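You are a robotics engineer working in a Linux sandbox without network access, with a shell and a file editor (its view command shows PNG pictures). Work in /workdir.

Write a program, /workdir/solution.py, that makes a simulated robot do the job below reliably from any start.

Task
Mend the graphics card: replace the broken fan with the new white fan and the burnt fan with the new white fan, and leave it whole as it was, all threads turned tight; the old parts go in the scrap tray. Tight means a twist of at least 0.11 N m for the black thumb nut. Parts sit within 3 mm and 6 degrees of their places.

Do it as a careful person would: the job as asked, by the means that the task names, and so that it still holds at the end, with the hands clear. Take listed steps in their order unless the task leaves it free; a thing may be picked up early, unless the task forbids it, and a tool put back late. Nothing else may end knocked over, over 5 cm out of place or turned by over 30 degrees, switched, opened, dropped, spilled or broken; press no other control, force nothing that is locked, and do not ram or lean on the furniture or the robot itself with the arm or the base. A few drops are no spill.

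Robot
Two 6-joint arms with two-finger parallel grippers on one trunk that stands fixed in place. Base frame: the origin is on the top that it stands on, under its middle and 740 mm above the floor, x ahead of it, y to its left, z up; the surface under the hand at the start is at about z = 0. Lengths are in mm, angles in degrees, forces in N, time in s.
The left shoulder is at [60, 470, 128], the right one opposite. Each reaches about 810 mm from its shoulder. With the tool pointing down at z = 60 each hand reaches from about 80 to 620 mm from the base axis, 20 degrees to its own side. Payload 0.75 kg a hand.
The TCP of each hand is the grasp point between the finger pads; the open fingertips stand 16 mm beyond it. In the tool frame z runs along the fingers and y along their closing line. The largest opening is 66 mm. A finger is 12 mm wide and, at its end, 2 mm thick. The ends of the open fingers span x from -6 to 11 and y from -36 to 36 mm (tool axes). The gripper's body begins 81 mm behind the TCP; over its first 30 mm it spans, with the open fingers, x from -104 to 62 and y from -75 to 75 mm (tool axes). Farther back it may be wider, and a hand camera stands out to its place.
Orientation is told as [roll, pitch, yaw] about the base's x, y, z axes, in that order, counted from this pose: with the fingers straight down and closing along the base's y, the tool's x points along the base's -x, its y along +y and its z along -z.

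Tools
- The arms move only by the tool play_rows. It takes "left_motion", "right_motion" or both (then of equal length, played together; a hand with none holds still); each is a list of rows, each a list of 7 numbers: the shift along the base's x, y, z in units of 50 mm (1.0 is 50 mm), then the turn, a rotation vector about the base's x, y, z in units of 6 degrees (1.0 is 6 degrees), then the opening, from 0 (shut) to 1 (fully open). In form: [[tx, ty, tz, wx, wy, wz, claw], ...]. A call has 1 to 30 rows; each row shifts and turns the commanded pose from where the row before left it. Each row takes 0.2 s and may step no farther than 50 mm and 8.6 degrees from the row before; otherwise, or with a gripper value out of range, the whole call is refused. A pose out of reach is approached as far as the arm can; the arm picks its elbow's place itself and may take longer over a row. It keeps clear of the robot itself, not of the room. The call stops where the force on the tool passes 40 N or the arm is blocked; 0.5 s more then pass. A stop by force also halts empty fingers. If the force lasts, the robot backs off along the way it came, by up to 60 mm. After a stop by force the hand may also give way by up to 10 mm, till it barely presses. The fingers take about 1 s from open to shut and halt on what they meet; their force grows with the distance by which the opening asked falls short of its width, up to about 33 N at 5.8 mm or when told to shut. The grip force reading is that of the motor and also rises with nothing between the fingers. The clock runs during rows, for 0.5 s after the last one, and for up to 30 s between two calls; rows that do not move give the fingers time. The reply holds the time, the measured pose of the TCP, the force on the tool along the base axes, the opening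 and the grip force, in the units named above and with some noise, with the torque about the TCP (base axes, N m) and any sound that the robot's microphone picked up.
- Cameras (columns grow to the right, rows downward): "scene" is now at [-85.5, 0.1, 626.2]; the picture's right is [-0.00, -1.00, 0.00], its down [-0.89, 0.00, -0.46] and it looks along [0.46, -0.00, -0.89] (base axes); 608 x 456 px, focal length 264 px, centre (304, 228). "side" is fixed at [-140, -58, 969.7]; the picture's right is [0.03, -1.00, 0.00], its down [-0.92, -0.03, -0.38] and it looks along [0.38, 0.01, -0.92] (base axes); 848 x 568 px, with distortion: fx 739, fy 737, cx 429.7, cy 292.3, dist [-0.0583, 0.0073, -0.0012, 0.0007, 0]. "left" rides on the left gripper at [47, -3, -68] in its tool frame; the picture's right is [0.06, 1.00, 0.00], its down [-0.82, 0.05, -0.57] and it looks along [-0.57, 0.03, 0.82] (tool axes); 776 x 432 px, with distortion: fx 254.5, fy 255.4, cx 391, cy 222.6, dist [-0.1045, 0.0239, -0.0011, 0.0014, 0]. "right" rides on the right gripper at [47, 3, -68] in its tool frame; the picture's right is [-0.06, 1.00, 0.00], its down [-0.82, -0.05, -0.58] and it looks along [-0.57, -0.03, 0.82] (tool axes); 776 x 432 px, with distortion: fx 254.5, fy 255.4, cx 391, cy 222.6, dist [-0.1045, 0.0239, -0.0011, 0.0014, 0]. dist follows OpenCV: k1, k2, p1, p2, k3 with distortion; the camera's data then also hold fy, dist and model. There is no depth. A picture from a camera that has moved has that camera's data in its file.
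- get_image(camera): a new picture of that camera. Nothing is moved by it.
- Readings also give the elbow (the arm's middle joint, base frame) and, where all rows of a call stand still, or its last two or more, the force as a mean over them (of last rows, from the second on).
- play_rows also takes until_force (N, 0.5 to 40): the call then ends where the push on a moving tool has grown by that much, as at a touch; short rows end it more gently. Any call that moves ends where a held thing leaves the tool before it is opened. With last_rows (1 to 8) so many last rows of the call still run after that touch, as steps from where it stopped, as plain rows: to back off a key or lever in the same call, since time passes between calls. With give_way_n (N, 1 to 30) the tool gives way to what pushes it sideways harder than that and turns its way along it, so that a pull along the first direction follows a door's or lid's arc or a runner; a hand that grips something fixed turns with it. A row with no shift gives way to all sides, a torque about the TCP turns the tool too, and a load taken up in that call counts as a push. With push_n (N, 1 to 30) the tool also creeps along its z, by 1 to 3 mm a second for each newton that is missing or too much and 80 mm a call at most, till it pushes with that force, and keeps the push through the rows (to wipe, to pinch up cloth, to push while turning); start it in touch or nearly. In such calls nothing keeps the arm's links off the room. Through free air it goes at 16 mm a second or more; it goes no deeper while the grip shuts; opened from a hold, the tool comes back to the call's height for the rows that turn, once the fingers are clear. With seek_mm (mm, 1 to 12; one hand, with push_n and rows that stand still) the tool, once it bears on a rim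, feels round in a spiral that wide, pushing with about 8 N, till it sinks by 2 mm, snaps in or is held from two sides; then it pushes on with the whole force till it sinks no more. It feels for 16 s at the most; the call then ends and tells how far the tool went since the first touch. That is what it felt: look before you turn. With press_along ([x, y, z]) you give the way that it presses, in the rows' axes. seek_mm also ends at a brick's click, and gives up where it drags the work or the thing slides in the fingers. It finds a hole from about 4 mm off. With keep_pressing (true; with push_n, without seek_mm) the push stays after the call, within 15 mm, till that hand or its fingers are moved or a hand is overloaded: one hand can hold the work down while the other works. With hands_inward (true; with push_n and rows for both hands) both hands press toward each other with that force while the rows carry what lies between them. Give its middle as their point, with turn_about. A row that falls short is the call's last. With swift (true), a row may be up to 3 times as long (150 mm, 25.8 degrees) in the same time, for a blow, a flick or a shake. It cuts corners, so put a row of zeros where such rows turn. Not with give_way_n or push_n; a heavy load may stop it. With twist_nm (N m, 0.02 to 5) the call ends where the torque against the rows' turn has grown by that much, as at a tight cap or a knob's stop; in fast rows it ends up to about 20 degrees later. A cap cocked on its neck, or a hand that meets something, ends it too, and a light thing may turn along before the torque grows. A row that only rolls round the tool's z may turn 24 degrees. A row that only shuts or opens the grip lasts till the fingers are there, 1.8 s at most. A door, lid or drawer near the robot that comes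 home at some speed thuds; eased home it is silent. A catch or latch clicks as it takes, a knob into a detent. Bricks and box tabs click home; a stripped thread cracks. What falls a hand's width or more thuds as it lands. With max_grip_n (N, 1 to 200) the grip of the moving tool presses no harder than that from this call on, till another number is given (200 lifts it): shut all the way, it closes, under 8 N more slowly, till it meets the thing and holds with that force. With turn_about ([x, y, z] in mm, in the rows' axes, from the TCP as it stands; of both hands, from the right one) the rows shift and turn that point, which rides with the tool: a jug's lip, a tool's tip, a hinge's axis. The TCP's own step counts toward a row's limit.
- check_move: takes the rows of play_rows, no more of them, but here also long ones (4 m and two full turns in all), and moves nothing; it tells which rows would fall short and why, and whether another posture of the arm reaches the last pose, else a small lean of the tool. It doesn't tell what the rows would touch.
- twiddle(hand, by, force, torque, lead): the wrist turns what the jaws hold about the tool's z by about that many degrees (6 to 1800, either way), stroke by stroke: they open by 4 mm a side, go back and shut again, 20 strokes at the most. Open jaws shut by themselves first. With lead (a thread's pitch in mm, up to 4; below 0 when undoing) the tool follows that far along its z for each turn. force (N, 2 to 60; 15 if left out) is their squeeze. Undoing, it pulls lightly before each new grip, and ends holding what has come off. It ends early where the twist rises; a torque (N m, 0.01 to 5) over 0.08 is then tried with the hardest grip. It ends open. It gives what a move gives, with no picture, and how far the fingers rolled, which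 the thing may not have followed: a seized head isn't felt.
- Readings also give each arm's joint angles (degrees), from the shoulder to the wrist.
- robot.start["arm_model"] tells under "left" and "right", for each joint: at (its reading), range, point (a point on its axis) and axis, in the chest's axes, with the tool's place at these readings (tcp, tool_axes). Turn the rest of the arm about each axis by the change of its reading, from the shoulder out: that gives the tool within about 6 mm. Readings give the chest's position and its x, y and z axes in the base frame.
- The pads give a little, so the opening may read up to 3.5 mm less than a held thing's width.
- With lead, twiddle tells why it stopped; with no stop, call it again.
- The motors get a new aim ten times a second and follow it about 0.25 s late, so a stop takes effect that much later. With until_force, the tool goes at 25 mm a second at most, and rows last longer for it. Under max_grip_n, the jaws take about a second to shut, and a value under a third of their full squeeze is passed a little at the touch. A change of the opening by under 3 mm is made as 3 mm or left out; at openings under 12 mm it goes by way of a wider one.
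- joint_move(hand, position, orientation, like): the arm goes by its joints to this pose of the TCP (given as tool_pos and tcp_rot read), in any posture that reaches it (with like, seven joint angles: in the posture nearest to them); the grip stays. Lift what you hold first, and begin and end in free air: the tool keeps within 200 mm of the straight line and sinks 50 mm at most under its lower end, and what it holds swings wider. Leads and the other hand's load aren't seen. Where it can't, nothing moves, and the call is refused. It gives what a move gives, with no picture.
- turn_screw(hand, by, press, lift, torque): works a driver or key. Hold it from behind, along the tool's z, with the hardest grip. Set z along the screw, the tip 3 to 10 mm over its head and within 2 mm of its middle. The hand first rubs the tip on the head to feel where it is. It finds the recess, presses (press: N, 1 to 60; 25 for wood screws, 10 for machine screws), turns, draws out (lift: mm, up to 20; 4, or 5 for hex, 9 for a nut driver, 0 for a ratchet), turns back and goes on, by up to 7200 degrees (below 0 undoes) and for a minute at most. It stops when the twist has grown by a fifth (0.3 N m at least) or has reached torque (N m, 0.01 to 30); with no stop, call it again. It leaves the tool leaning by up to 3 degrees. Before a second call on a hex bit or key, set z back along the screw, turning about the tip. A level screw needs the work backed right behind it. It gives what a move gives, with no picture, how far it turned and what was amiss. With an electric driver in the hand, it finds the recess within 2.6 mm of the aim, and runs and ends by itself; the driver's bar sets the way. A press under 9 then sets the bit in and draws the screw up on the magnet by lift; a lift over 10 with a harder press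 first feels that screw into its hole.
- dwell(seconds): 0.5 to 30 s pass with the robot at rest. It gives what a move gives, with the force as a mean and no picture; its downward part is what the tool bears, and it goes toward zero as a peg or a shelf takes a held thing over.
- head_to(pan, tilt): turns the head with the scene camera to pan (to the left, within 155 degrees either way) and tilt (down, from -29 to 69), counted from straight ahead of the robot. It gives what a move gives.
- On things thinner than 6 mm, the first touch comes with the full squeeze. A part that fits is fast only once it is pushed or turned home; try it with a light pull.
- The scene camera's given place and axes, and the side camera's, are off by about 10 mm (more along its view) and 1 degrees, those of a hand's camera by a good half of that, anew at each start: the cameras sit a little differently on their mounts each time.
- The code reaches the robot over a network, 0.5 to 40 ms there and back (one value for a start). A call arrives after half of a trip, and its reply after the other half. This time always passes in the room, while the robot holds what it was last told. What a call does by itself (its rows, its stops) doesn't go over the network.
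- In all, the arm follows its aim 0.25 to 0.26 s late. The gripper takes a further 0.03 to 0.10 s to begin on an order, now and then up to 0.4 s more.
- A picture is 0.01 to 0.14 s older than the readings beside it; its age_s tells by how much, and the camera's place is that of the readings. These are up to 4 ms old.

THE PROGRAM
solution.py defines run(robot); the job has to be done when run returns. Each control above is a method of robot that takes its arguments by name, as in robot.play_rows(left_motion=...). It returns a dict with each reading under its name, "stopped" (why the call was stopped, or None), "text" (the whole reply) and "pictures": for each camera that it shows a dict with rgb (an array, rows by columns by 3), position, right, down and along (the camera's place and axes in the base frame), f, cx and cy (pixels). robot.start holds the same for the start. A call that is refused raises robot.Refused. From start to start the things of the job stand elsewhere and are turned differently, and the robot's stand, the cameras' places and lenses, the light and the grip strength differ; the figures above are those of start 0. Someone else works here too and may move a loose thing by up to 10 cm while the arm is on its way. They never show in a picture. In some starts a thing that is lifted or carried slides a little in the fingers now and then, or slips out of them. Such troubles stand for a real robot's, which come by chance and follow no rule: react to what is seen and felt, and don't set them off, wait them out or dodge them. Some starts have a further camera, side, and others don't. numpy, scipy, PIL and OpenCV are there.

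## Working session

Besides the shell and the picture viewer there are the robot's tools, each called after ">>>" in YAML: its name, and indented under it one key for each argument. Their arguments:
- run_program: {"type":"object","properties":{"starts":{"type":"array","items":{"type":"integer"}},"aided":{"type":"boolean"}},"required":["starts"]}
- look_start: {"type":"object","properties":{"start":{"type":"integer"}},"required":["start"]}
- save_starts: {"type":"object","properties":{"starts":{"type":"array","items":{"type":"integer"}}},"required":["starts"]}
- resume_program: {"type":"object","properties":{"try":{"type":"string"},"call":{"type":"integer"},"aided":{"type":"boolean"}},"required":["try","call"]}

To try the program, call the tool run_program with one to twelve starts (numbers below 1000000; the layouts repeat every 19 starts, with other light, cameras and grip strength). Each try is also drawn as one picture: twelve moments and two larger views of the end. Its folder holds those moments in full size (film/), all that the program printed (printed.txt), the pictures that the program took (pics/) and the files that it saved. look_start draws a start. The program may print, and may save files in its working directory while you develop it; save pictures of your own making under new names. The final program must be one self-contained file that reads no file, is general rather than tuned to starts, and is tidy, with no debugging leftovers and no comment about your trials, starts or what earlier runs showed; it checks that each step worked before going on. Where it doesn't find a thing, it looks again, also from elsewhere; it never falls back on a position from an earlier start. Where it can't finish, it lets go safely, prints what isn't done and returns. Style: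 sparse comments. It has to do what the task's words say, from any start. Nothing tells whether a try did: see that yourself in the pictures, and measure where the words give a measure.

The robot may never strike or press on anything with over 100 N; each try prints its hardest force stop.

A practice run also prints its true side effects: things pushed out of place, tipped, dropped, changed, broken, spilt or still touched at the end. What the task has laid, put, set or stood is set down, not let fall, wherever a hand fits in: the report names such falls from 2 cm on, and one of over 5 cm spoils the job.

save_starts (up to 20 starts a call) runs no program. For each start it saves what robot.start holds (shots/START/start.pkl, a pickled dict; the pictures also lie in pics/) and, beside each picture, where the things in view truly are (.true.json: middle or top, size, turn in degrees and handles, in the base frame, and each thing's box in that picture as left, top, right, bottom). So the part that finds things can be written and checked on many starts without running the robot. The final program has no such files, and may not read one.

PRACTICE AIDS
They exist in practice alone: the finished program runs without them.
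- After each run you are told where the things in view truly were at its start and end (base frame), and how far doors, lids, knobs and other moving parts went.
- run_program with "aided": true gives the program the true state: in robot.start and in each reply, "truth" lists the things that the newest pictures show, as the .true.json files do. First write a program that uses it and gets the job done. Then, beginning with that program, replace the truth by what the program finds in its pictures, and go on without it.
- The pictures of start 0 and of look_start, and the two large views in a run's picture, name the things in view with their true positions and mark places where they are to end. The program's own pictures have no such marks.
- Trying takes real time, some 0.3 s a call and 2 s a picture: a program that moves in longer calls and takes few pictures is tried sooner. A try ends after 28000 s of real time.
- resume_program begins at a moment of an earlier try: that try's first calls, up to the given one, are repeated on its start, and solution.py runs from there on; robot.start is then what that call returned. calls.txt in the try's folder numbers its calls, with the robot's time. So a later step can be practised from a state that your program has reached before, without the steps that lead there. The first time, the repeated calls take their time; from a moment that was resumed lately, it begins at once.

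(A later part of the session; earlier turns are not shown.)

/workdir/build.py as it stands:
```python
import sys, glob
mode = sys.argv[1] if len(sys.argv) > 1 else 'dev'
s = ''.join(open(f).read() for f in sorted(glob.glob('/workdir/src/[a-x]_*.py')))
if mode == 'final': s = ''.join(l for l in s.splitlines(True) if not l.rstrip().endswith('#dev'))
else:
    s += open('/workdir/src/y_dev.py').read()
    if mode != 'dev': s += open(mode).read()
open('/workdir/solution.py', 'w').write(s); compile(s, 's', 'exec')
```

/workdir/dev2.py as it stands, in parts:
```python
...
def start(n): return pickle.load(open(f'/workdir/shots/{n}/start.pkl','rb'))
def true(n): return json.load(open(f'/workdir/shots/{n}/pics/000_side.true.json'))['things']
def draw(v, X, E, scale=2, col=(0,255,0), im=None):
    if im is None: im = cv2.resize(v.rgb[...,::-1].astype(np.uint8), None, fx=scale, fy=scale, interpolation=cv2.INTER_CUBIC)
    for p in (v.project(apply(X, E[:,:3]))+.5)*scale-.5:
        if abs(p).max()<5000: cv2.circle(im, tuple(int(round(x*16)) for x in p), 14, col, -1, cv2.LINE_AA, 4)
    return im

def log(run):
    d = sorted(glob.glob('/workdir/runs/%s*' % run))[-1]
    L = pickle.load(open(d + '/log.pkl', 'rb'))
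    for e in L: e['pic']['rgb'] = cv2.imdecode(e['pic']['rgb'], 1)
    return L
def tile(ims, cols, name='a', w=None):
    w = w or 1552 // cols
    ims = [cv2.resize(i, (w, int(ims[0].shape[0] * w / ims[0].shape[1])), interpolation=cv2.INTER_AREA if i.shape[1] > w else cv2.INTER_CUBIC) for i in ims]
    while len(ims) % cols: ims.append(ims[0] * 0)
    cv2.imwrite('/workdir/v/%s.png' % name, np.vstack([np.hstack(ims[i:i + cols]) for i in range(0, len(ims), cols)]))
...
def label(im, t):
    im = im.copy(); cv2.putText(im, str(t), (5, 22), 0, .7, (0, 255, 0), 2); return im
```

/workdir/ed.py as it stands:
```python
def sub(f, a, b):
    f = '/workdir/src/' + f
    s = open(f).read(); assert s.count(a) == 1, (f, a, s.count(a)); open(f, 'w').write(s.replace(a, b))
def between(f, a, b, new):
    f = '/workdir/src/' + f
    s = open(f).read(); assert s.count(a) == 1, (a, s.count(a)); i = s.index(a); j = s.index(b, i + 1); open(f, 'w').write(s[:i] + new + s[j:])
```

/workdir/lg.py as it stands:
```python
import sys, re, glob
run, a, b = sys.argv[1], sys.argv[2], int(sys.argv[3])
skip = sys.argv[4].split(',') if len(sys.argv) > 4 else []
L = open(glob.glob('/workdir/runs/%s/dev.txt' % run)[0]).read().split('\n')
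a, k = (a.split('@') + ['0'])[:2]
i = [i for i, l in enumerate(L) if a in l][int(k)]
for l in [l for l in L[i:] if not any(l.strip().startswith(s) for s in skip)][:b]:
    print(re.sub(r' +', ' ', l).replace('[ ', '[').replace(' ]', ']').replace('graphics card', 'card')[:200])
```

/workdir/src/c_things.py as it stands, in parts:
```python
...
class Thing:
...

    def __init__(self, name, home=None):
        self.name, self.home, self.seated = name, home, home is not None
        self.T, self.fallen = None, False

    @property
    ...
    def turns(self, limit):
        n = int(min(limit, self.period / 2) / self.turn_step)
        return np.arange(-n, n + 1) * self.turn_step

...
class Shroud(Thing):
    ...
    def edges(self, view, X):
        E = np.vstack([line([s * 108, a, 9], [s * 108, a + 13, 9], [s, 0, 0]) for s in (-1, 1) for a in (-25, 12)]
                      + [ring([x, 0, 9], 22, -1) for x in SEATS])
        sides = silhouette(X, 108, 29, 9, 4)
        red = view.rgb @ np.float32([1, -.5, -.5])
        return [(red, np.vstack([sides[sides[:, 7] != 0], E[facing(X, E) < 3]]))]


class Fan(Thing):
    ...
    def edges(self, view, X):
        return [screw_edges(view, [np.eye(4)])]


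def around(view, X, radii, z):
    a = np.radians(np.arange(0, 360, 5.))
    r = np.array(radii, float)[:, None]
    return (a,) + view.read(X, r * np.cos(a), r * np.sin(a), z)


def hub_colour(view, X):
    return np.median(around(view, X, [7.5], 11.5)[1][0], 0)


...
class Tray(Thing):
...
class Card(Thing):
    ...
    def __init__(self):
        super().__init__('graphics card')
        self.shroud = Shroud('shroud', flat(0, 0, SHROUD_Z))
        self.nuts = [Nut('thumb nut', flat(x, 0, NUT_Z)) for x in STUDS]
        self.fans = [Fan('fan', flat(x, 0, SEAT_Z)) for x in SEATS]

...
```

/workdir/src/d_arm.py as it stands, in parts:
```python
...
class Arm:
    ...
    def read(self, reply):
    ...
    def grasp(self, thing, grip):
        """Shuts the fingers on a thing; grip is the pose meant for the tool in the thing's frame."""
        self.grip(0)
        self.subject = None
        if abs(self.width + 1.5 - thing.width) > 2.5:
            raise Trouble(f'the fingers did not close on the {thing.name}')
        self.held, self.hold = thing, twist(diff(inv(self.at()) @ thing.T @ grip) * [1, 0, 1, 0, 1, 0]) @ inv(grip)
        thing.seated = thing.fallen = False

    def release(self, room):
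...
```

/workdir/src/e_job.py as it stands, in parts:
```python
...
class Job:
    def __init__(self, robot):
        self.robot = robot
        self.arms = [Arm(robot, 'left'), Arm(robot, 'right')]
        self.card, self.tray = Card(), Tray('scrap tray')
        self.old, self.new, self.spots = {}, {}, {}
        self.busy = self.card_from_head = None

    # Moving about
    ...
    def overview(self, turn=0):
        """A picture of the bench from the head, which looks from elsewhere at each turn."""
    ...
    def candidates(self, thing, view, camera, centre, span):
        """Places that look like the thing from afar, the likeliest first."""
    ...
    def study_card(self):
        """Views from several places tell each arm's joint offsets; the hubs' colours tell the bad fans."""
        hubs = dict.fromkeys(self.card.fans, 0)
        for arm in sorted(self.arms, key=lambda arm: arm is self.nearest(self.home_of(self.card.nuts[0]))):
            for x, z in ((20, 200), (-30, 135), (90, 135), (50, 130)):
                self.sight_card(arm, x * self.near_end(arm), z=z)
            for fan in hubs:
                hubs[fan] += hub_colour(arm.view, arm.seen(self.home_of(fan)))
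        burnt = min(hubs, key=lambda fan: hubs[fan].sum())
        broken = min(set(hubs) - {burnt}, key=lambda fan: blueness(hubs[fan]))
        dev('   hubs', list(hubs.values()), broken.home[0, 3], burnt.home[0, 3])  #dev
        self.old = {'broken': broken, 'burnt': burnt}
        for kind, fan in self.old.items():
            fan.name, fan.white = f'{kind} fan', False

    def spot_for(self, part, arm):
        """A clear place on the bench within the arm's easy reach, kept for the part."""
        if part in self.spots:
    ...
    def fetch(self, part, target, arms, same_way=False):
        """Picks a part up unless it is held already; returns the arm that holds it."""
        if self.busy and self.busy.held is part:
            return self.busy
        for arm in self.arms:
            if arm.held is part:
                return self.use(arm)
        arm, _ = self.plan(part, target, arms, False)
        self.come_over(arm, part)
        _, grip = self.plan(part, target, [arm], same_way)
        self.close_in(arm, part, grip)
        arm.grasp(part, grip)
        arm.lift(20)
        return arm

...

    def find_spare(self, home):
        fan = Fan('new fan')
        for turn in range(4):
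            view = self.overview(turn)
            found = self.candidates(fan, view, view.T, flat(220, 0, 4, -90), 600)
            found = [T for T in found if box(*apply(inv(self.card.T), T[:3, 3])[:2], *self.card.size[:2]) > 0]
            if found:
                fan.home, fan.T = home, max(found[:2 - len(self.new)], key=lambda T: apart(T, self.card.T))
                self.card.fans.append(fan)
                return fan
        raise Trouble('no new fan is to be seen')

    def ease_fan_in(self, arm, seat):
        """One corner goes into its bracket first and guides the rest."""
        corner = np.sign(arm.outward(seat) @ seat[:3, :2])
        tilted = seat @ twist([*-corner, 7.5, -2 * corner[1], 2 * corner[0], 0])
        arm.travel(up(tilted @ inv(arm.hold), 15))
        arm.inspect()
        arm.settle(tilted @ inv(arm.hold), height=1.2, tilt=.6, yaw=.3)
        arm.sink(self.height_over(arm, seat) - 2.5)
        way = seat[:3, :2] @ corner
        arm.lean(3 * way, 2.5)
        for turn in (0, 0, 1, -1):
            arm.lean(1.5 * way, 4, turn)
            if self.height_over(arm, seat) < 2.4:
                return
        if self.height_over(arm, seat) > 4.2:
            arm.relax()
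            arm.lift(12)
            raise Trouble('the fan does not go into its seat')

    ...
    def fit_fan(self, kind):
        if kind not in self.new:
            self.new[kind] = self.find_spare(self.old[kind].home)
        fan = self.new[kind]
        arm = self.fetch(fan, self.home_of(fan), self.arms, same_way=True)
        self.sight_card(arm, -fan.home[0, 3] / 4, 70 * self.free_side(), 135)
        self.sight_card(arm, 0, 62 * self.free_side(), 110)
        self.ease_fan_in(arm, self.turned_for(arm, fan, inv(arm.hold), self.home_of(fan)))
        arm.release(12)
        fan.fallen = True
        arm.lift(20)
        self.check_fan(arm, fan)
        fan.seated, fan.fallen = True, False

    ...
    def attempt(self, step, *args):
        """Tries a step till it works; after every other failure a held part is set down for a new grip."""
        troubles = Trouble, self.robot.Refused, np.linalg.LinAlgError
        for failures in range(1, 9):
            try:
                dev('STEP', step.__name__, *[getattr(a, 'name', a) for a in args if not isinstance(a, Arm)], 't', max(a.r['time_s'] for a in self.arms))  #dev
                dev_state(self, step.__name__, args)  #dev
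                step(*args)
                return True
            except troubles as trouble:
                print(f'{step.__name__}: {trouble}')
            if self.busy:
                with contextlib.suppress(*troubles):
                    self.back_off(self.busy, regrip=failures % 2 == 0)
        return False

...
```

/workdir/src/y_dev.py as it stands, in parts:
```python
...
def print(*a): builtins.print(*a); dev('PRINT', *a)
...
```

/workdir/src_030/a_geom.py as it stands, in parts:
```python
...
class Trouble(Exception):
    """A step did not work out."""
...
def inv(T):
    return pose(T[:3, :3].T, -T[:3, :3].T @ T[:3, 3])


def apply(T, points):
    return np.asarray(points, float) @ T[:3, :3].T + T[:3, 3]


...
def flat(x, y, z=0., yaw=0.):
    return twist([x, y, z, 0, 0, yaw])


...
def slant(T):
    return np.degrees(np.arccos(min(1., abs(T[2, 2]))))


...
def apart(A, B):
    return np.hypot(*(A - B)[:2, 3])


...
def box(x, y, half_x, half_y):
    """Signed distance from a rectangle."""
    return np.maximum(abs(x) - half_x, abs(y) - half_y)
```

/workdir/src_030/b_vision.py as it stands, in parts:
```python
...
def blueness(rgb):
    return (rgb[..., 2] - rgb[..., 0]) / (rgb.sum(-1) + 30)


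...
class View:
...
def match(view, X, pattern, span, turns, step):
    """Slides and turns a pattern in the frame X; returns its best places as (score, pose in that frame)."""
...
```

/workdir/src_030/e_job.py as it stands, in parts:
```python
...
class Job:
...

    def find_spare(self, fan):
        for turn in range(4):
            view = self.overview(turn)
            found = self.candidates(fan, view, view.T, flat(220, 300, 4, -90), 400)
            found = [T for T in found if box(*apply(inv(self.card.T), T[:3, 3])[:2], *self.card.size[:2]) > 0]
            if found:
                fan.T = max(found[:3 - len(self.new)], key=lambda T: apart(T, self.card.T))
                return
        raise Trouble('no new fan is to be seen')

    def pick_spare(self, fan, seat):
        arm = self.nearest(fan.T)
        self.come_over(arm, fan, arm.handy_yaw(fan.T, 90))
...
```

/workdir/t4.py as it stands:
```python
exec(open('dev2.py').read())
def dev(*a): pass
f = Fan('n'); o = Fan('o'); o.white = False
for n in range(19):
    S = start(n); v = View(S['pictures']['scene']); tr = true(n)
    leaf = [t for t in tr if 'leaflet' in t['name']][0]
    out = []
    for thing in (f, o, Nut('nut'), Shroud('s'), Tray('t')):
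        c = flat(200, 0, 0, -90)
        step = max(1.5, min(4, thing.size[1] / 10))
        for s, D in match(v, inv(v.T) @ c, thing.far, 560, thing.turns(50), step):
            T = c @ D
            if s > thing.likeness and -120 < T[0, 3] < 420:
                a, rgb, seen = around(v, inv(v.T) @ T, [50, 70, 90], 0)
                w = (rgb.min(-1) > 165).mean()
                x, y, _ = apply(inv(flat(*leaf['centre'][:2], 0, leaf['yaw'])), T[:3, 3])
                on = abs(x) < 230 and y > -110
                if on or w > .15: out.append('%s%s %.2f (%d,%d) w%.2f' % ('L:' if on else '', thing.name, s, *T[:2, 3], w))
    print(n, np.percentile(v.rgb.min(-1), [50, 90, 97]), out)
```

```bash
cd /workdir && sed -i "s/leaf = \[t for t in tr if 'leaflet' in t\['name'\]\]\[0\]/tr += json.load(open(f'shots\/{n}\/pics\/000_scene.true.json'))['things']; leaf = ([t for t in tr if 'leaflet' in t['name']] + [dict(centre=[999,0,0], yaw=-90)])[0]/; s/> 165).mean()/> 1.9 * np.median(v.rgb.min(-1))).mean()/; s/if on or w > .15:/if on or w > .15 and thing is not o:/; s/print(n, np.percentile(v.rgb.min(-1), \[50, 90, 97\]), out)/print(n, leaf['centre'], out)/" t4.py && python3 t4.py; ls shots/6/pics
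```

```text
0 [475.0, -76.0, 133.0] ['L:o 0.40 (417,20) w0.49']
1 [488.0, 120.0, 133.0] []
2 [476.0, 109.0, 133.0] []
3 [461.0, 130.0, 133.0] []
4 [400.0, 112.0, 133.0] ['L:o 0.61 (395,-59) w0.56', 'L:o 0.59 (387,15) w0.68', 'L:o 0.57 (390,160) w0.79', 'L:o 0.54 (377,90) w0.68']
5 [427.0, 120.0, 133.0] ['L:o 0.64 (345,-7) w0.55', 'L:o 0.61 (370,65) w0.63', 'L:o 0.51 (387,135) w0.61']
6 [999, 0, 0] []
7 [450.0, 253.0, 133.0] []
8 [488.0, 141.0, 133.0] ['L:o 0.46 (417,-27) w0.49']
9 [490.0, -44.0, 133.0] []
10 [465.0, 155.0, 133.0] []
11 [485.0, 36.0, 133.0] []
12 [427.0, 95.0, 133.0] []
13 [437.0, 11.0, 133.0] ['L:o 0.57 (417,-159) w0.53', 'L:o 0.56 (410,45) w0.77', 'L:o 0.55 (407,-92) w0.66', 'L:o 0.55 (400,-14) w0.70']
14 [432.0, 4.0, 133.0] ['L:o 0.47 (412,-2) w0.68', 'L:o 0.46 (400,-154) w0.54', 'L:o 0.43 (407,-79) w0.67']
15 [469.0, 9.0, 133.0] []
16 [478.0, -69.0, 133.0] []
17 [430.0, 58.0, 133.0] ['L:o 0.54 (400,37) w0.71', 'L:o 0.47 (405,-42) w0.70', 'L:o 0.46 (405,-122) w0.55']
18 [488.0, -105.0, 133.0] []
000_left.json
000_left.png
000_left.true.json
000_right.json
000_right.png
000_right.true.json
000_scene.json
000_scene.png
000_scene.true.json
000_side.json
000_side.png
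000_side.true.json
```

```bash
cd /workdir && cat > /tmp/e2.py <<'E'
exec(open('/workdir/ed.py').read())
sub('c_things.py', 'def hub_colour(', '''def printed(view, X):
    """Whether the place lies on white paper, such as the leaflet with its pictures of parts."""
    blue = blueness(view.rgb)
    bench = np.median(view.rgb[blue > np.median(blue)].min(-1))
    return (around(view, X, [50, 70, 90], 0)[1].min(-1) > 2 * bench).mean() > .35


def hub_colour(''')
sub('c_things.py', "        self.T, self.fallen = None, False\n", "        self.T, self.fallen, self.handled = None, False, False\n")
sub('d_arm.py', "        thing.seated = thing.fallen = False\n", "        thing.seated, thing.fallen, thing.handled = False, False, True\n")
sub('e_job.py', '''        if self.busy and self.busy.held is part:
            return self.busy
''', '')
sub('e_job.py', '''            fan.name, fan.white = f'{kind} fan', False
''', '''            fan.name, fan.white = f'{kind} fan', False
            self.new[kind] = Fan('new fan', fan.home, seated=False)
        self.card.fans += self.new.values()
''')
sub('c_things.py', '''    def __init__(self, name, home=None):
        self.name, self.home, self.seated = name, home, home is not None
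''', '''    def __init__(self, name, home=None, seated=True):
        self.name, self.home, self.seated = name, home, seated and home is not None
''')
between('e_job.py', '    def find_spare(', '    def ease_fan_in', '''    def find_spare(self, fan):
        """The spare that lies farthest from the card, so that no fan is carried over the other."""
        left = sum(not spare.handled for spare in self.new.values())
        for turn in range(4):
            view = self.overview(self.failures + turn)
            found = self.candidates(fan, view, view.T, flat(220, 0, 4, -90), 600)
            found = [T for T in found if box(*apply(inv(self.card.T), T[:3, 3])[:2], *self.card.size[:2]) > 0]
            if found:
                return max(found[:left], key=lambda T: apart(T, self.card.T))
        raise Trouble('no new fan is to be seen')

''')
sub('e_job.py', '''        if kind not in self.new:
            self.new[kind] = self.find_spare(self.old[kind].home)
        fan = self.new[kind]
''', '''        fan = self.new[kind]
        if not fan.handled:
            fan.T = self.find_spare(fan)
''')
sub('e_job.py', "        self.busy = self.card_from_head = None\n", "        self.busy, self.card_from_head, self.failures = None, None, 0\n")
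sub('e_job.py', "        for failures in range(1, 9):\n", "        for self.failures in range(8):\n")
sub('e_job.py', "regrip=failures % 2 == 0", "regrip=self.failures % 2 == 1")
sub('e_job.py', '''"""The spare that lies farthest from the card, so that no fan is carried over the other."""''', '''"""Of the spares, the one that lies farthest from the card."""''')
E
python3 /tmp/e2.py; cat > t4.py <<'E'
exec(open('dev2.py').read())
def dev(*a): pass
f = Fan('n'); o = Fan('o'); o.white = False
for n in range(19):
    S = start(n); v = View(S['pictures']['scene']); tr = true(n)
    fans = [t['centre'] for t in tr + json.load(open(f'shots/{n}/pics/000_scene.true.json'))['things'] if 'fan' in t['name']]
    c = flat(220, 0, 4, -90); t0 = time.time(); out = []
    for s, D in match(v, inv(v.T) @ c, f.far, 600, f.turns(50), 2.5):
        T = c @ D
        if s > .45 and -120 < T[0, 3] < 420:
            d = min(np.hypot(*(np.array(p[:2]) - T[:2, 3])) for p in fans)
            out.append('%.2f%s%s' % (s, '' if d < 45 else ' FALSE(%d,%d)' % tuple(T[:2, 3]), 'P' if printed(v, inv(v.T) @ T) else ''))
    print(n, round(time.time() - t0, 1), out)
E
python3 t4.py
```

```text
0 0.4 ['1.00', '0.99', '0.92', '0.68', '0.63 FALSE(217,560)']
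1 0.3 ['1.03', '0.95', '0.88', '0.70']
2 0.3 ['0.78 FALSE(280,115)', '0.76', '0.74', '0.72', '0.46']
3 0.3 ['0.82', '0.81', '0.72', '0.71']
4 0.4 ['0.85', '0.85', '0.69', '0.63', '0.51 FALSE(207,540)', '0.50 FALSE(277,540)']
5 0.3 ['0.90', '0.88', '0.75', '0.70']
6 0.3 ['0.96', '0.88', '0.79', '0.77']
7 0.3 ['1.00', '0.98', '0.87', '0.63', '0.46 FALSE(-87,-392)P']
8 0.3 ['1.06', '1.03', '0.92', '0.81']
9 0.4 ['0.99', '0.95', '0.82', '0.80', '0.52 FALSE(227,600)']
10 0.3 ['1.09', '1.01', '0.85', '0.65']
11 0.3 ['0.99', '0.98', '0.90', '0.76']
12 0.3 ['0.88', '0.87', '0.69', '0.69']
13 0.4 ['0.93', '0.87', '0.76', '0.61', '0.52 FALSE(-74,-382)P']
14 0.3 ['0.84', '0.78', '0.71', '0.69']
15 0.3 ['1.09', '1.07', '0.92', '0.76']
16 0.3 ['0.86', '0.83', '0.73', '0.72', '0.48']
17 0.3 ['0.92', '0.87', '0.79', '0.76', '0.46']
18 0.4 ['0.99', '0.98', '0.85', '0.64', '0.48 FALSE(-107,-397)P']
```

```bash
cd /workdir && python3 - <<'E'
exec(open('/workdir/ed.py').read())
sub('e_job.py', "*self.card.size[:2]) > 0]", "*self.card.size[:2]) > 15]")
E
python3 build.py && python3 -m pyflakes solution.py 2>/dev/null | head
```

```text
(no output)
```

>>> run_program:
  starts: [2,10,12]
  aided: true

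```text
start 2: the program ran to its end; ended at 781 s after 614 calls; force stops 0; side effects: none; picture: runs/036_start2/film.png
truly, at the start (base frame, mm): clamped graphics card middle [220.0, 34.0, 36.0], turned -108.0 degrees; white fan middle [249.0, 402.0, 10.0], turned -119.0 degrees; white fan middle [220.0, 34.0, 54.0], turned -108.0 degrees; white fan middle [209.0, 328.0, 10.0], turned -119.0 degrees; red shroud middle [220.0, 34.0, 59.0], turned -108.0 degrees; black thumb nut middle [250.0, 128.0, 72.0], turned -108.0 degrees; black thumb nut middle [189.0, -61.0, 72.0], turned -108.0 degrees; broken fan middle [237.0, 89.0, 54.0], turned -108.0 degrees; burnt fan middle [202.0, -22.0, 54.0], turned -108.0 degrees; vga scrap top [249.0, -243.0, 4.0], turned -74.0 degrees; graphics card leaflet middle [476.0, 109.0, 133.0], turned -82.0 degrees; scrap tray middle [249.0, -243.0, 14.0], turned -74.0 degrees; spares tray middle [229.0, 365.0, 6.0], turned -119.0 degrees; yellow cloth middle [293.0, -587.0, 18.0], its own corners [[178.0, -602.0, 2.0], [280.0, -582.0, 1.0], [345.0, -509.0, 6.0], [255.0, -639.0, 2.0]], 22% lying open
truly, at the end (base frame, mm): clamped graphics card middle [219.0, 33.0, 36.0], turned -108.0 degrees; white fan middle [237.0, 88.0, 54.0], turned -108.0 degrees; white fan middle [219.0, 33.0, 54.0], turned -108.0 degrees; white fan middle [202.0, -22.0, 54.0], turned -108.0 degrees; red shroud middle [219.0, 33.0, 59.0], turned -108.0 degrees; black thumb nut middle [250.0, 128.0, 72.0], turned -92.0 degrees; black thumb nut middle [189.0, -61.0, 72.0], turned -32.0 degrees; broken fan middle [240.0, -206.0, 10.0], turned -74.0 degrees; burnt fan middle [261.0, -284.0, 10.0], turned -74.0 degrees; vga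 scrap top [249.0, -243.0, 4.0], turned -73.0 degrees; spares tray middle [229.0, 365.0, 6.0], turned -119.0 degrees; yellow cloth middle [293.0, -587.0, 18.0], its own corners [[178.0, -602.0, 2.0], [280.0, -582.0, 1.0], [345.0, -509.0, 6.0], [255.0, -639.0, 2.0]], 22% lying open; scrap tray middle [249.0, -243.0, 14.0], turned -73.0 degrees; orange staff t-shirt middle [327.0, 697.0, 48.0], its own corners (two of the hem, then the upper outer ends) [[336.0, 603.0, 8.0], [308.0, 707.0, 6.0], [457.0, 617.0, 16.0], [268.0, 628.0, 5.0]], the middle of its top edge [360.0, 808.0, 8.0], 12% lying open; wash basket middle [350.0, 705.0, 35.0], turned -90.0 degrees; graphics card leaflet middle [476.0, 109.0, 133.0], turned -82.0 degrees
fit_fan: the fan does not go into its seat
The graphics card is mended.

start 10: the program ran to its end; ended at 589 s after 466 calls; force stops 0; side effects: none; picture: runs/036_start10/film.png
truly, at the start (base frame, mm): clamped graphics card middle [170.0, 123.0, 36.0], turned -103.0 degrees; white fan middle [254.0, 428.0, 10.0], turned 154.0 degrees; white fan middle [170.0, 123.0, 54.0], turned -103.0 degrees; white fan middle [201.0, 365.0, 10.0], turned -120.0 degrees; red shroud middle [170.0, 123.0, 59.0], turned -103.0 degrees; black thumb nut middle [194.0, 219.0, 72.0], turned -103.0 degrees; black thumb nut middle [147.0, 27.0, 72.0], turned -103.0 degrees; broken fan middle [184.0, 179.0, 54.0], turned -103.0 degrees; burnt fan middle [157.0, 67.0, 54.0], turned -103.0 degrees; vga scrap top [234.0, -152.0, 4.0], turned -57.0 degrees; yellow cloth middle [293.0, -487.0, 18.0], its own corners [[178.0, -502.0, 2.0], [280.0, -482.0, 1.0], [345.0, -409.0, 6.0], [255.0, -539.0, 2.0]], 22% lying open; spares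 tray middle [222.0, 401.0, 6.0], turned -120.0 degrees; graphics card leaflet middle [465.0, 155.0, 133.0], turned -83.0 degrees; scrap tray middle [234.0, -152.0, 14.0], turned -57.0 degrees; orange staff t-shirt middle [327.0, 797.0, 48.0], its own corners (two of the hem, then the upper outer ends) [[336.0, 703.0, 8.0], [308.0, 807.0, 6.0], [457.0, 717.0, 16.0], [268.0, 728.0, 5.0]], the middle of its top edge [360.0, 908.0, 8.0], 12% lying open
truly, at the end (base frame, mm): clamped graphics card middle [170.0, 123.0, 36.0], turned -103.0 degrees; white fan middle [184.0, 179.0, 54.0], turned 77.0 degrees; white fan middle [170.0, 123.0, 54.0], turned -103.0 degrees; white fan middle [157.0, 66.0, 54.0], turned -104.0 degrees; red shroud middle [170.0, 123.0, 59.0], turned -104.0 degrees; black thumb nut middle [-21.0, 257.0, 9.0], turned -86.0 degrees; black thumb nut middle [-24.0, 187.0, 9.0], turned -59.0 degrees; broken fan middle [226.0, -136.0, 10.0], turned -58.0 degrees; burnt fan middle [256.0, -183.0, 10.0], turned -57.0 degrees; vga scrap top [234.0, -151.0, 4.0], turned -57.0 degrees; yellow cloth middle [293.0, -487.0, 18.0], its own corners [[178.0, -502.0, 2.0], [280.0, -482.0, 1.0], [345.0, -409.0, 6.0], [255.0, -539.0, 2.0]], 22% lying open; spares tray middle [222.0, 401.0, 6.0], turned -120.0 degrees; graphics card leaflet middle [465.0, 155.0, 133.0], turned -83.0 degrees; scrap tray middle [234.0, -151.0, 14.0], turned -57.0 degrees; orange staff t-shirt middle [327.0, 797.0, 48.0], its own corners (two of the hem, then the upper outer ends) [[336.0, 703.0, 8.0], [308.0, 807.0, 6.0], [457.0, 717.0, 16.0], [268.0, 728.0, 5.0]], the middle of its top edge [360.0, 908.0, 8.0], 12% lying open; wash basket middle [350.0, 805.0, 35.0], turned -90.0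 degrees
scrap_fan: something lies under the broken fan
put_on_nut: the thumb nut is not to be seen
put_on_nut: the thumb nut is not to be seen
put_on_nut: the thumb nut is not to be seen
put_on_nut: the thumb nut is not to be seen
put_on_nut: the thumb nut is not to be seen
put_on_nut: the thumb nut is not to be seen
put_on_nut: the thumb nut is not to be seen
put_on_nut: the thumb nut is not to be seen
Not done: screw the first thumb nut tight; screw the second thumb nut tight

start 12: the program ran to its end; ended at 595 s after 442 calls; force stops 0; side effects: none; picture: runs/036_start12/film.png
truly, at the start (base frame, mm): clamped graphics card middle [158.0, 28.0, 36.0], turned -94.0 degrees; white fan middle [187.0, 343.0, 10.0], turned -91.0 degrees; white fan middle [158.0, 28.0, 54.0], turned -94.0 degrees; white fan middle [186.0, 259.0, 10.0], turned -91.0 degrees; red shroud middle [158.0, 28.0, 59.0], turned -94.0 degrees; black thumb nut middle [164.0, 127.0, 72.0], turned -94.0 degrees; black thumb nut middle [151.0, -71.0, 72.0], turned -94.0 degrees; broken fan middle [162.0, 86.0, 54.0], turned -94.0 degrees; burnt fan middle [154.0, -30.0, 54.0], turned -94.0 degrees; vga scrap top [216.0, -259.0, 4.0], turned -69.0 degrees; graphics card leaflet middle [427.0, 95.0, 133.0], turned -72.0 degrees; scrap tray middle [216.0, -259.0, 14.0], turned -69.0 degrees; spares tray middle [186.0, 301.0, 6.0], turned -91.0 degrees
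truly, at the end (base frame, mm): clamped graphics card middle [158.0, 28.0, 36.0], turned -94.0 degrees; white fan middle [162.0, 85.0, 54.0], turned -94.0 degrees; white fan middle [158.0, 28.0, 54.0], turned -94.0 degrees; white fan middle [154.0, -30.0, 54.0], turned -94.0 degrees; red shroud middle [252.0, 50.0, 5.0], turned -93.0 degrees; black thumb nut middle [107.0, 212.0, 9.0], turned -31.0 degrees; black thumb nut middle [96.0, -167.0, 9.0], turned -1.0 degrees; broken fan middle [204.0, -223.0, 10.0], turned -69.0 degrees; burnt fan middle [232.0, -296.0, 10.0], turned -70.0 degrees; vga scrap top [216.0, -258.0, 4.0], turned -69.0 degrees; yellow cloth middle [293.0, -587.0, 18.0], its own corners [[178.0, -602.0, 2.0], [280.0, -582.0, 1.0], [345.0, -509.0, 6.0], [255.0, -639.0, 2.0]], 22% lying open; spares tray middle [186.0, 302.0, 6.0], turned -91.0 degrees; scrap tray middle [216.0, -258.0, 14.0], turned -69.0 degrees; orange staff t-shirt middle [327.0, 697.0, 48.0], its own corners (two of the hem, then the upper outer ends) [[336.0, 603.0, 8.0], [308.0, 707.0, 6.0], [457.0, 617.0, 16.0], [268.0, 628.0, 5.0]], the middle of its top edge [360.0, 808.0, 8.0], 12% lying open; wash basket middle [350.0, 705.0, 35.0], turned -90.0 degrees; graphics card leaflet middle [427.0, 95.0, 133.0], turned -72.0 degrees
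fit_fan: the fan does not go into its seat
put_on_shroud: the shroud does not go over the studs
put_on_shroud: the shroud slipped out of the fingers
put_on_shroud: the fingers meet something beside the shroud
put_on_shroud: the fingers meet something beside the shroud
put_on_shroud: the fingers meet something beside the shroud
put_on_shroud: the fingers meet something beside the shroud
put_on_shroud: the fingers meet something beside the shroud
put_on_shroud: the fingers meet something beside the shroud
Not done: put the shroud back; screw the first thumb nut tight; screw the second thumb nut tight
```

```bash
cd /workdir && python3 lg.py 036_start10 'STEP scrap_fan' 22 'call,settle'; echo ...; python3 lg.py 036_start10 'STEP put_on_nut' 14 'call,settle'; echo; echo 12; python3 lg.py 036_start12 'STEP put_on_shroud' 62 'call,settle'; grep -h "FELL" runs/036*/dev.txt
```

```text
STEP scrap_fan broken t 321.5
 plan [(19, 'left', 0, 15), (26, 'right', 180, 26), (29, 'left', 180, 15)]
 FELL SHORT [0.04 0.68 -2.56 0.19 1.04 0.21]
 look #23 left card [(0.97, [1.0, -1.0, 0.0, 0.0])] [(112, np.float64(1.0), 0.1)] off [-0.1 -0.6 0.5 3.1 0.5 -0.7] T [160.4 119.9 -0. -103.7 0.]
 plan [(18, 'left', 0, 15), (30, 'left', 180, 15), (221, 'left', 90, 15)]
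 look #24 left card [(0.87, [1.0, 2.0, 0.0, 0.0])] [(140, np.float64(0.97), 0.1)] off [0. -0.6 0.7 3.1 0.4 -0.8] T [160.6 120.3 -0. -103.9 0.]
 FELL SHORT [0.1 0.76 -3.93 -0.06 1.69 0.06]
 look #25 left scrap tray [(0.72, [-4.0, -18.0, 0.0, -2.0])] [(54, np.float64(0.84), 0.7)] off [0.2 -1. 0.4 1.6 -0.1 -0.8] T [234.2 -169.1 0. -59.6 0.1]
 look #26 left scrap tray [(0.65, [24.0, 6.0, -0.0, 0.0])] [(53, np.float64(1.0), 1.2)] off [-0.1 -0.9 0.2 1.9 -0.4 -0.9] T [239.7 -171.3 -0.5 -57.3 0.1]
 inspect broken fan [0] 34 0.85 [1.36 0.08 4.86 -0.08 1.33 0.05]
 put broken fan [1.62 -0.6 7.03 -0.42 0.05 0.08]
PRINT scrap_fan: something lies under the broken fan
STEP scrap_fan broken t 351.7
 look #28 left scrap tray [(0.67, [20.0, 2.0, 0.0, -4.0])] [(55, np.float64(1.0), 0.6)] off [-0.2 -0.6 0.1 1.6 -0.7 -0.9] T [240.2 -172.6 -0.1 -58.7 0.1]
 inspect broken fan [0] 34 0.85 [0.01 0. 0.15 -0.11 -1.58 0.1]
 put broken fan [0.38 -4.56 5.27 -2.27 -0.26 0.12]
 look #30 left scrap tray [(0.61, [-20.0, 2.0, 0.0, 0.0])] [(130, np.float64(1.0), 0.3)] off [-0.3 -0.6 0.3 2.1 -0. -0.9] T [229.1 -158.3 3.5 -57.4 0.5]
 look #31 left scrap tray [(0.63, [16.0, 4.0, 0.0, 0.0])] [(99, np.float64(0.76), 0.4)] off [-0.4 -0.6 0.3 2.3 -0.1 -0.9] T [236.5 -167.9 3.8 -57.3 0.1]
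 in tray -27.5 -0.7
STEP fit_fan broken t 371.3
 candidates new fan [(1.06, [265.0, 422.0]), (1.02, [210.0, 358.0]), (0.92, [200.0, 125.0]), (0.87, [235.0, -140.0]), (0.48, [735.0, 55.0])]
 plan [(3, 'left', 90, 0), (6, 'left', 180, 0), (12, 'left', 0, 0)]
...
STEP put_on_nut thumb nut t 539.6
 plan [(0, 'left', 0, 0), (1, 'left', 15, 0), (2, 'left', -15, 0)]
 look #60 left thumb nut [(0.89, [-4.0, 4.0, 0.0, 0.0])] [(29, np.float64(0.81), 0.4), (29, np.float64(0.81), 0.4)] off [-0.6 -0.5 1. 2.9 0.3 -0.9] T [-24.4 259.2 0.6 -112.5 0.]
 plan [(0, 'left', 0, 0), (1, 'left', 15, 0), (2, 'left', -15, 0)]
 NOT SEEN look #61 left thumb nut [(0.83, [-10.0, 2.0, 0.0, 0.0])] [(17, np.float64(0.47), 0.5), (15, np.float64(0.42), 0.5)]
PRINT put_on_nut: the thumb nut is not to be seen
STEP put_on_nut thumb nut t 546.9
 plan [(0, 'left', 0, 0), (1, 'left', 15, 0), (2, 'left', -15, 0)]
 look #62 left thumb nut [(0.88, [-5.0, 2.0, 0.0, 0.0])] [(28, np.float64(0.78), 0.4), (28, np.float64(0.78), 0.4)] off [-0.7 -0.5 1.1 2.9 0.4 -0.9] T [-24. 260.2 0.7 -112.5 0.]
 plan [(0, 'left', 0, 0), (1, 'left', 15, 0), (2, 'left', -15, 0)]
 NOT SEEN look #63 left thumb nut [(0.83, [-11.0, 3.0, 0.0, 0.0])] [(17, np.float64(0.47), 0.5), (16, np.float64(0.44), 0.5)]
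PRINT put_on_nut: the thumb nut is not to be seen
STEP put_on_nut thumb nut t 552.7
 plan [(0, 'left', 0, 0), (1, 'left', 15, 0), (2, 'left', -15, 0)]

12
STEP put_on_shroud t 482.1
 plan [(0, 'left', 0, 0), (18, 'left', 180, 0)]
 look #53 left shroud [(0.91, [0.0, 2.0, 0.0, 0.0])] [(147, np.float64(0.99), 0.1)] off [-0.3 -0.4 0.3 2.8 -0.6 0.1] T [35.7 204.5 0.1 -100.4 0.]
 plan [(1, 'left', 0, 0), (67, 'left', 180, 0)]
 look #54 left shroud [(0.91, [0.0, 0.0, 0.0, 0.0])] [(139, np.float64(0.96), 0.1)] off [-0.3 -0.2 0.1 2.9 -0.4 0.1] T [35.3 204.5 0.3 -100.4 0.1]
 look #55 left card [(0.93, [2.0, -1.0, 0.0, 0.0])] [(61, np.float64(0.9), 0.2)] off [-0.3 -0.2 0.2 2.8 -0.3 0.1] T [153.8 25.4 0. -94.2 0.]
 look #56 left card [(0.9, [0.0, 0.0, 0.0, 0.0])] [(40, np.float64(1.0), 0.2)] off [-0.3 -0.3 0.2 2.7 -0.3 0.] T [153.9 25.7 0. -94.2 0.]
 look #57 left card [(0.91, [0.0, 0.0, 0.0, 0.0])] [(44, np.float64(0.88), 0.2)] off [-0.3 -0.3 0.2 2.7 -0.3 0.] T [153.9 25.9 0. -94.3 0.]
 inspect shroud [0] 122 0.94 [0.09 0.05 4.96 -0.16 -0.11 -0.07]
 over [0.03 -0.3 19.85 0.23 -1.49 0.2]
 over [1.98 0.09 13.08 0.15 -1.4 -0.07]
 over [4.42 0.39 13.3 0.14 -1.81 -0.15]
 over [5. 0.97 12.99 0.24 -1.61 -0.27]
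 over [5.55 1.14 13.27 0.34 -1.51 -0.38]
 over [5.62 0.44 13.02 0.04 -1.51 -0.38]
 over [6.81 0.9 13.09 0.24 -1.61 -0.38]
 over [7.47 1.61 13.08 0.34 -1.63 -0.78]
 over [7.94 1.44 13.19 0.34 -1.54 -0.89]
PRINT put_on_shroud: the shroud does not go over the studs
STEP put_on_shroud t 533.1
 TEXT 535.1 stopped in row 6 (left hand): the held thing left the tool; the commanded pose is now the measured one
PRINT put_on_shroud: the shroud slipped out of the fingers
STEP put_on_shroud t 538.2
 plan [(203, 'left', 0, 0), (215, 'left', 180, 0)]
 look #59 left shroud [(0.9, [2.0, 0.0, 0.0, 0.0]), (0.83, [-4.0, 0.0, 12.0, 0.0])] [(150, np.float64(1.0), 0.2), (148, np.float64(0.99), 0.2)] off [-0.3 -0.3 0.2 2.7 -0.3 0.] T [249.2 48.6 2.1 -93.3 
 plan [(203, 'left', 0, 0), (265, 'left', 180, 0)]
 look #60 left shroud [(0.9, [-2.0, 0.0, 0.0, 0.0])] [(139, np.float64(0.97), 0.1)] off [-0.3 -0.2 0. 2.7 -0.1 0.] T [249.6 48.9 1.9 -93.2 0.3]
 FORCE 547.2 [-4.4, 12.7, 20.9]
PRINT put_on_shroud: the fingers meet something beside the shroud
STEP put_on_shroud t 550.0
 plan [(203, 'left', 0, 0), (215, 'left', 180, 0)]
 look #61 left shroud [(0.91, [0.0, 0.0, 0.0, 0.0])] [(149, np.float64(0.99), 0.2)] off [-0.3 -0.2 0.1 2.7 -0.2 0.] T [249.4 48.9 1.8 -93.2 0.3]
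 plan [(203, 'left', 0, 0), (265, 'left', 180, 0)]
 look #62 left shroud [(0.9, [0.0, 0.0, 0.0, 0.0])] [(138, np.float64(0.95), 0.1)] off [-0.3 -0.2 0.1 2.7 -0.1 0.] T [249.4 49. 1.8 -93.2 0.3]
 FORCE 555.4 [-4.8, 11.9, 20.0]
PRINT put_on_shroud: the fingers meet something beside the shroud
STEP put_on_shroud t 558.1
 plan [(203, 'left', 0, 0), (215, 'left', 180, 0)]
 look #63 left shroud [(0.92, [0.0, 0.0, 0.0, 0.0])] [(149, np.float64(0.99), 0.2)] off [-0.4 -0.2 0.1 2.7 -0.2 -0.] T [249.3 49.2 1.8 -93.2 0.3]
 plan [(203, 'left', 0, 0), (265, 'left', 180, 0)]
 look #64 left shroud [(0.9, [-2.0, -0.0, 0.0, 0.0])] [(139, np.float64(0.96), 0.1)] off [-0.3 -0.3 0.2 2.6 -0.2 0.] T [249.4 49.3 1.8 -93.2 0.3]
 FORCE 563.5 [-4.3, 11.2, 18.6]
PRINT put_on_shroud: the fingers meet something beside the shroud
STEP put_on_shroud t 566.3
 plan [(203, 'left', 0, 0), (215, 'left', 180, 0)]
 look #65 left shroud [(0.92, [0.0, 0.0, 0.0, 0.0])] [(150, np.float64(1.0), 0.2)] off [-0.4 -0.3 0.2 2.7 -0.2 0.] T [249.3 49.4 1.8 -93.2 0.3]
 plan [(203, 'left', 0, 0), (265, 'left', 180, 0)]
 look #66 left shroud [(0.9, [-2.0, 0.0, 0.0, 0.0])] [(139, np.float64(0.96), 0.1)] off [-0.3 -0.3 0.1 2.6 -0.1 0.] T [249.4 49.4 1.8 -93.2 0.3]
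PRINT put_on_shroud: the fingers meet something beside the shroud
STEP put_on_shroud t 574.4
 plan [(203, 'left', 0, 0), (215, 'left', 180, 0)]
 look #67 left shroud [(0.91, [0.0, 0.0, 0.0, 0.0])] [(150, np.float64(1.0), 0.2)] off [-0.3 -0.3 0.2 2.6 -0.1 -0.] T [249.3 49.5 1.8 -93.2 0.4]
 plan [(203, 'left', 0, 0), (265, 'left', 180, 0)]
 look #68 left shroud [(0.9, [-2.0, 0.0, 0.0, 0.0])] [(138, np.float64(0.97), 0.1)] off [-0.4 -0.3 0.2 2.7 -0.1 -0.] T [249.2 49.6 1.7 -93.2 0.4]
 FORCE 580.8 [-3.7, 11.3, 19.1]
PRINT put_on_shroud: the fingers meet something beside the shroud
STEP put_on_shroud t 583.5
 plan [(203, 'left', 0, 0), (215, 'left', 180, 0)]
 look #69 left shroud [(0.92, [0.0, 0.0, 0.0, 0.0])] [(149, np.float64(0.99), 0.2)] off [-0.4 -0.3 0.2 2.7 -0.1 -0.] T [249.1 49.7 1.7 -93.2 0.4]
 plan [(203, 'left', 0, 0), (265, 'left', 180, 0)]
 look #70 left shroud [(0.9, [-2.0, 0.0, 0.0, 0.0])] [(139, np.float64(0.97), 0.1)] off [-0.4 -0.3 0.2 2.7 -0. -0.] T [249.1 49.8 1.7 -93.2 0.4]
 FORCE 588.9 [-5.8, 14.6, 22.0]
   FELL SHORT [ 0.39  0.43 -3.27 -0.05  1.14 -0.19]
   FELL SHORT [ 0.04  0.68 -2.56  0.19  1.04  0.21]
   FELL SHORT [ 0.1   0.76 -3.93 -0.06  1.69  0.06]
   FELL SHORT [-0.46 -0.2   1.02  0.31 -2.07 -0.89]
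   FELL SHORT [ 1.01 -0.27 -0.17 -1.34 -1.44  0.41]
   FELL SHORT [ 0.3   0.22  0.59  0.11 -1.15  0.58]
```

```bash
cd /workdir && for d in runs/030_start* runs/036_start*; do echo -n "$(basename $d): "; grep -h "inspect" $d/dev.txt | python3 -c "
import sys,re
o=[]
for l in sys.stdin:
    v=[float(x) for x in re.findall(r'-?\d+\.\d*', [m for m in re.findall(r'\[[^\]]*\]', l) if m.count('.')>=5][0])]
    n=l.split()[1][:3]
    o.append(n+('(%.1f,%.1f,%.1f)'%(v[0],v[2],v[4]) if abs(v[2])>2 or abs(v[0])>2 or abs(v[4])>2 else ''))
print(' '.join(o))"; done; python3 - <<'E'
exec(open('/workdir/dev2.py').read())
L = log('036_start12'); M = log('036_start10')
sh = [i for i, e in enumerate(L) if e.get('held') == 'shroud']; print(sh)
tile([label(e['pic']['rgb'][..., ::-1], t) for e, t in ((L[sh[0]], '12 off'), (L[58], '12 on'), (M[25], 25), (M[26], 26), (M[30], 30), (M[61], 61))], 2)
E
```

```text
030_start10: thu thu shr
030_start12: thu thu shr bro new(0.3,3.5,-0.2) bur new new new new new new
030_start18: thu thu shr bro new bur new shr thu thu
030_start2: thu thu shr bro bro bro bro bro bro(0.9,2.2,-7.5)
030_start3: thu thu shr bro new bur new new new new shr
030_start5: thu thu shr bro new new bur new new new shr shr shr shr thu thu
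030_start6: thu thu shr bro new bur new shr thu thu
030_start8: thu thu shr bro new bur new shr thu thu
036_start10: thu thu shr bro(1.4,4.9,1.3) bro new bur new shr
036_start12: thu thu shr bro new(1.0,5.6,1.8) new(-0.4,0.8,-2.4) bur new shr(0.1,5.0,-0.1)
036_start2: thu thu shr bro new bur new new shr thu thu
[22, 55, 56, 57, 58]
```

View /workdir/v/a.png

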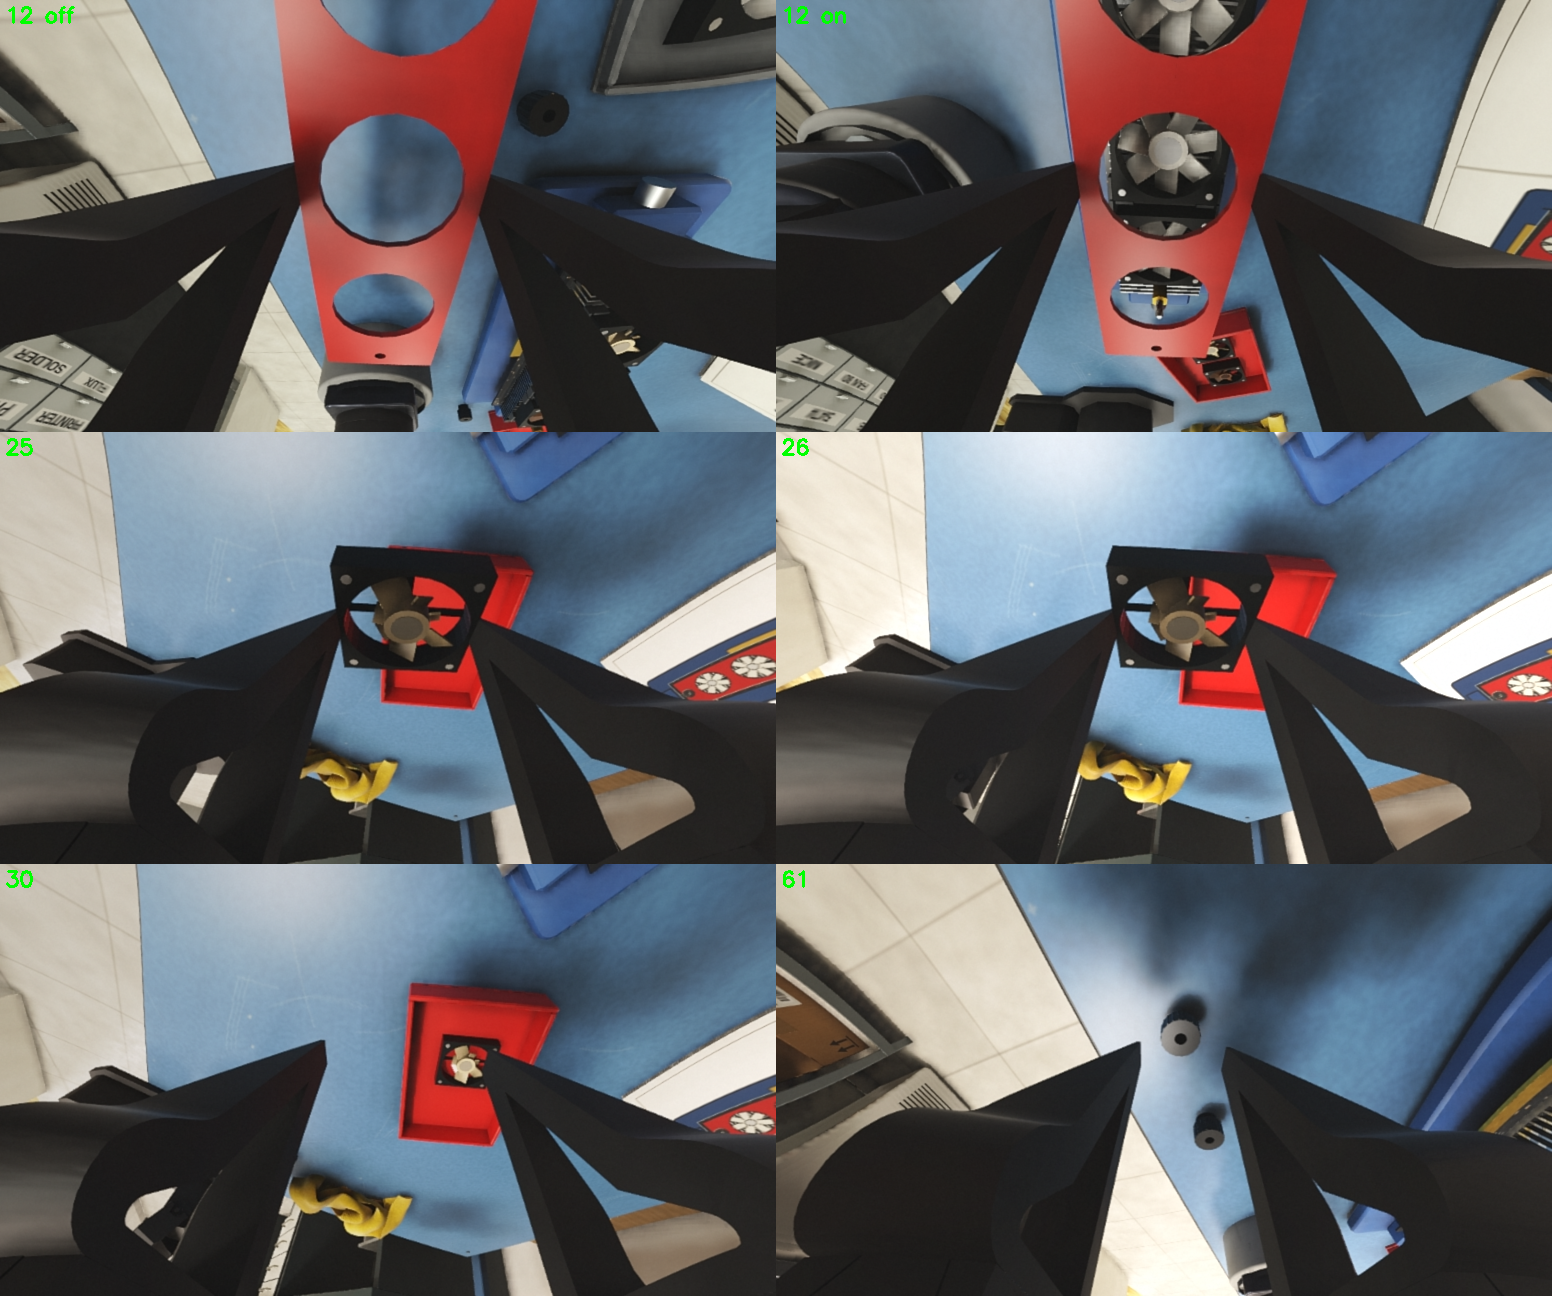

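```bash
cd /workdir && python3 - <<'E'
exec(open('/workdir/dev2.py').read())
M = log('036_start10'); ims = []
for i in (25, 26, 30, 31):
    e = M[i]; v = View(e['pic']); X = inv(e['at'] @ e['M']) @ e['T']
    E = Tray('t').edges(v, X)[0][1]
    im = draw(v, X, E, 3)
    print(i, inv(X)[:3, 3], e['at'][:3, 3], slant(e['at']))
    ims.append(label(im[250:950, 850:1850], i))
tile(ims, 2)
E
```

```text
25 [-170.99  -51.44  211.02] [138.7  -94.22 150.21] 9.064411637501744
26 [-178.19  -60.47  214.16] [ 124.6  -102.72  152.56] 10.016577480245433
30 [-158.71  -54.35  204.92] [ 128.91 -100.15  145.16] 9.178038971555907
31 [-186.84  -63.06  210.46] [115.29 -88.18 149.68] 6.473805701004297
```

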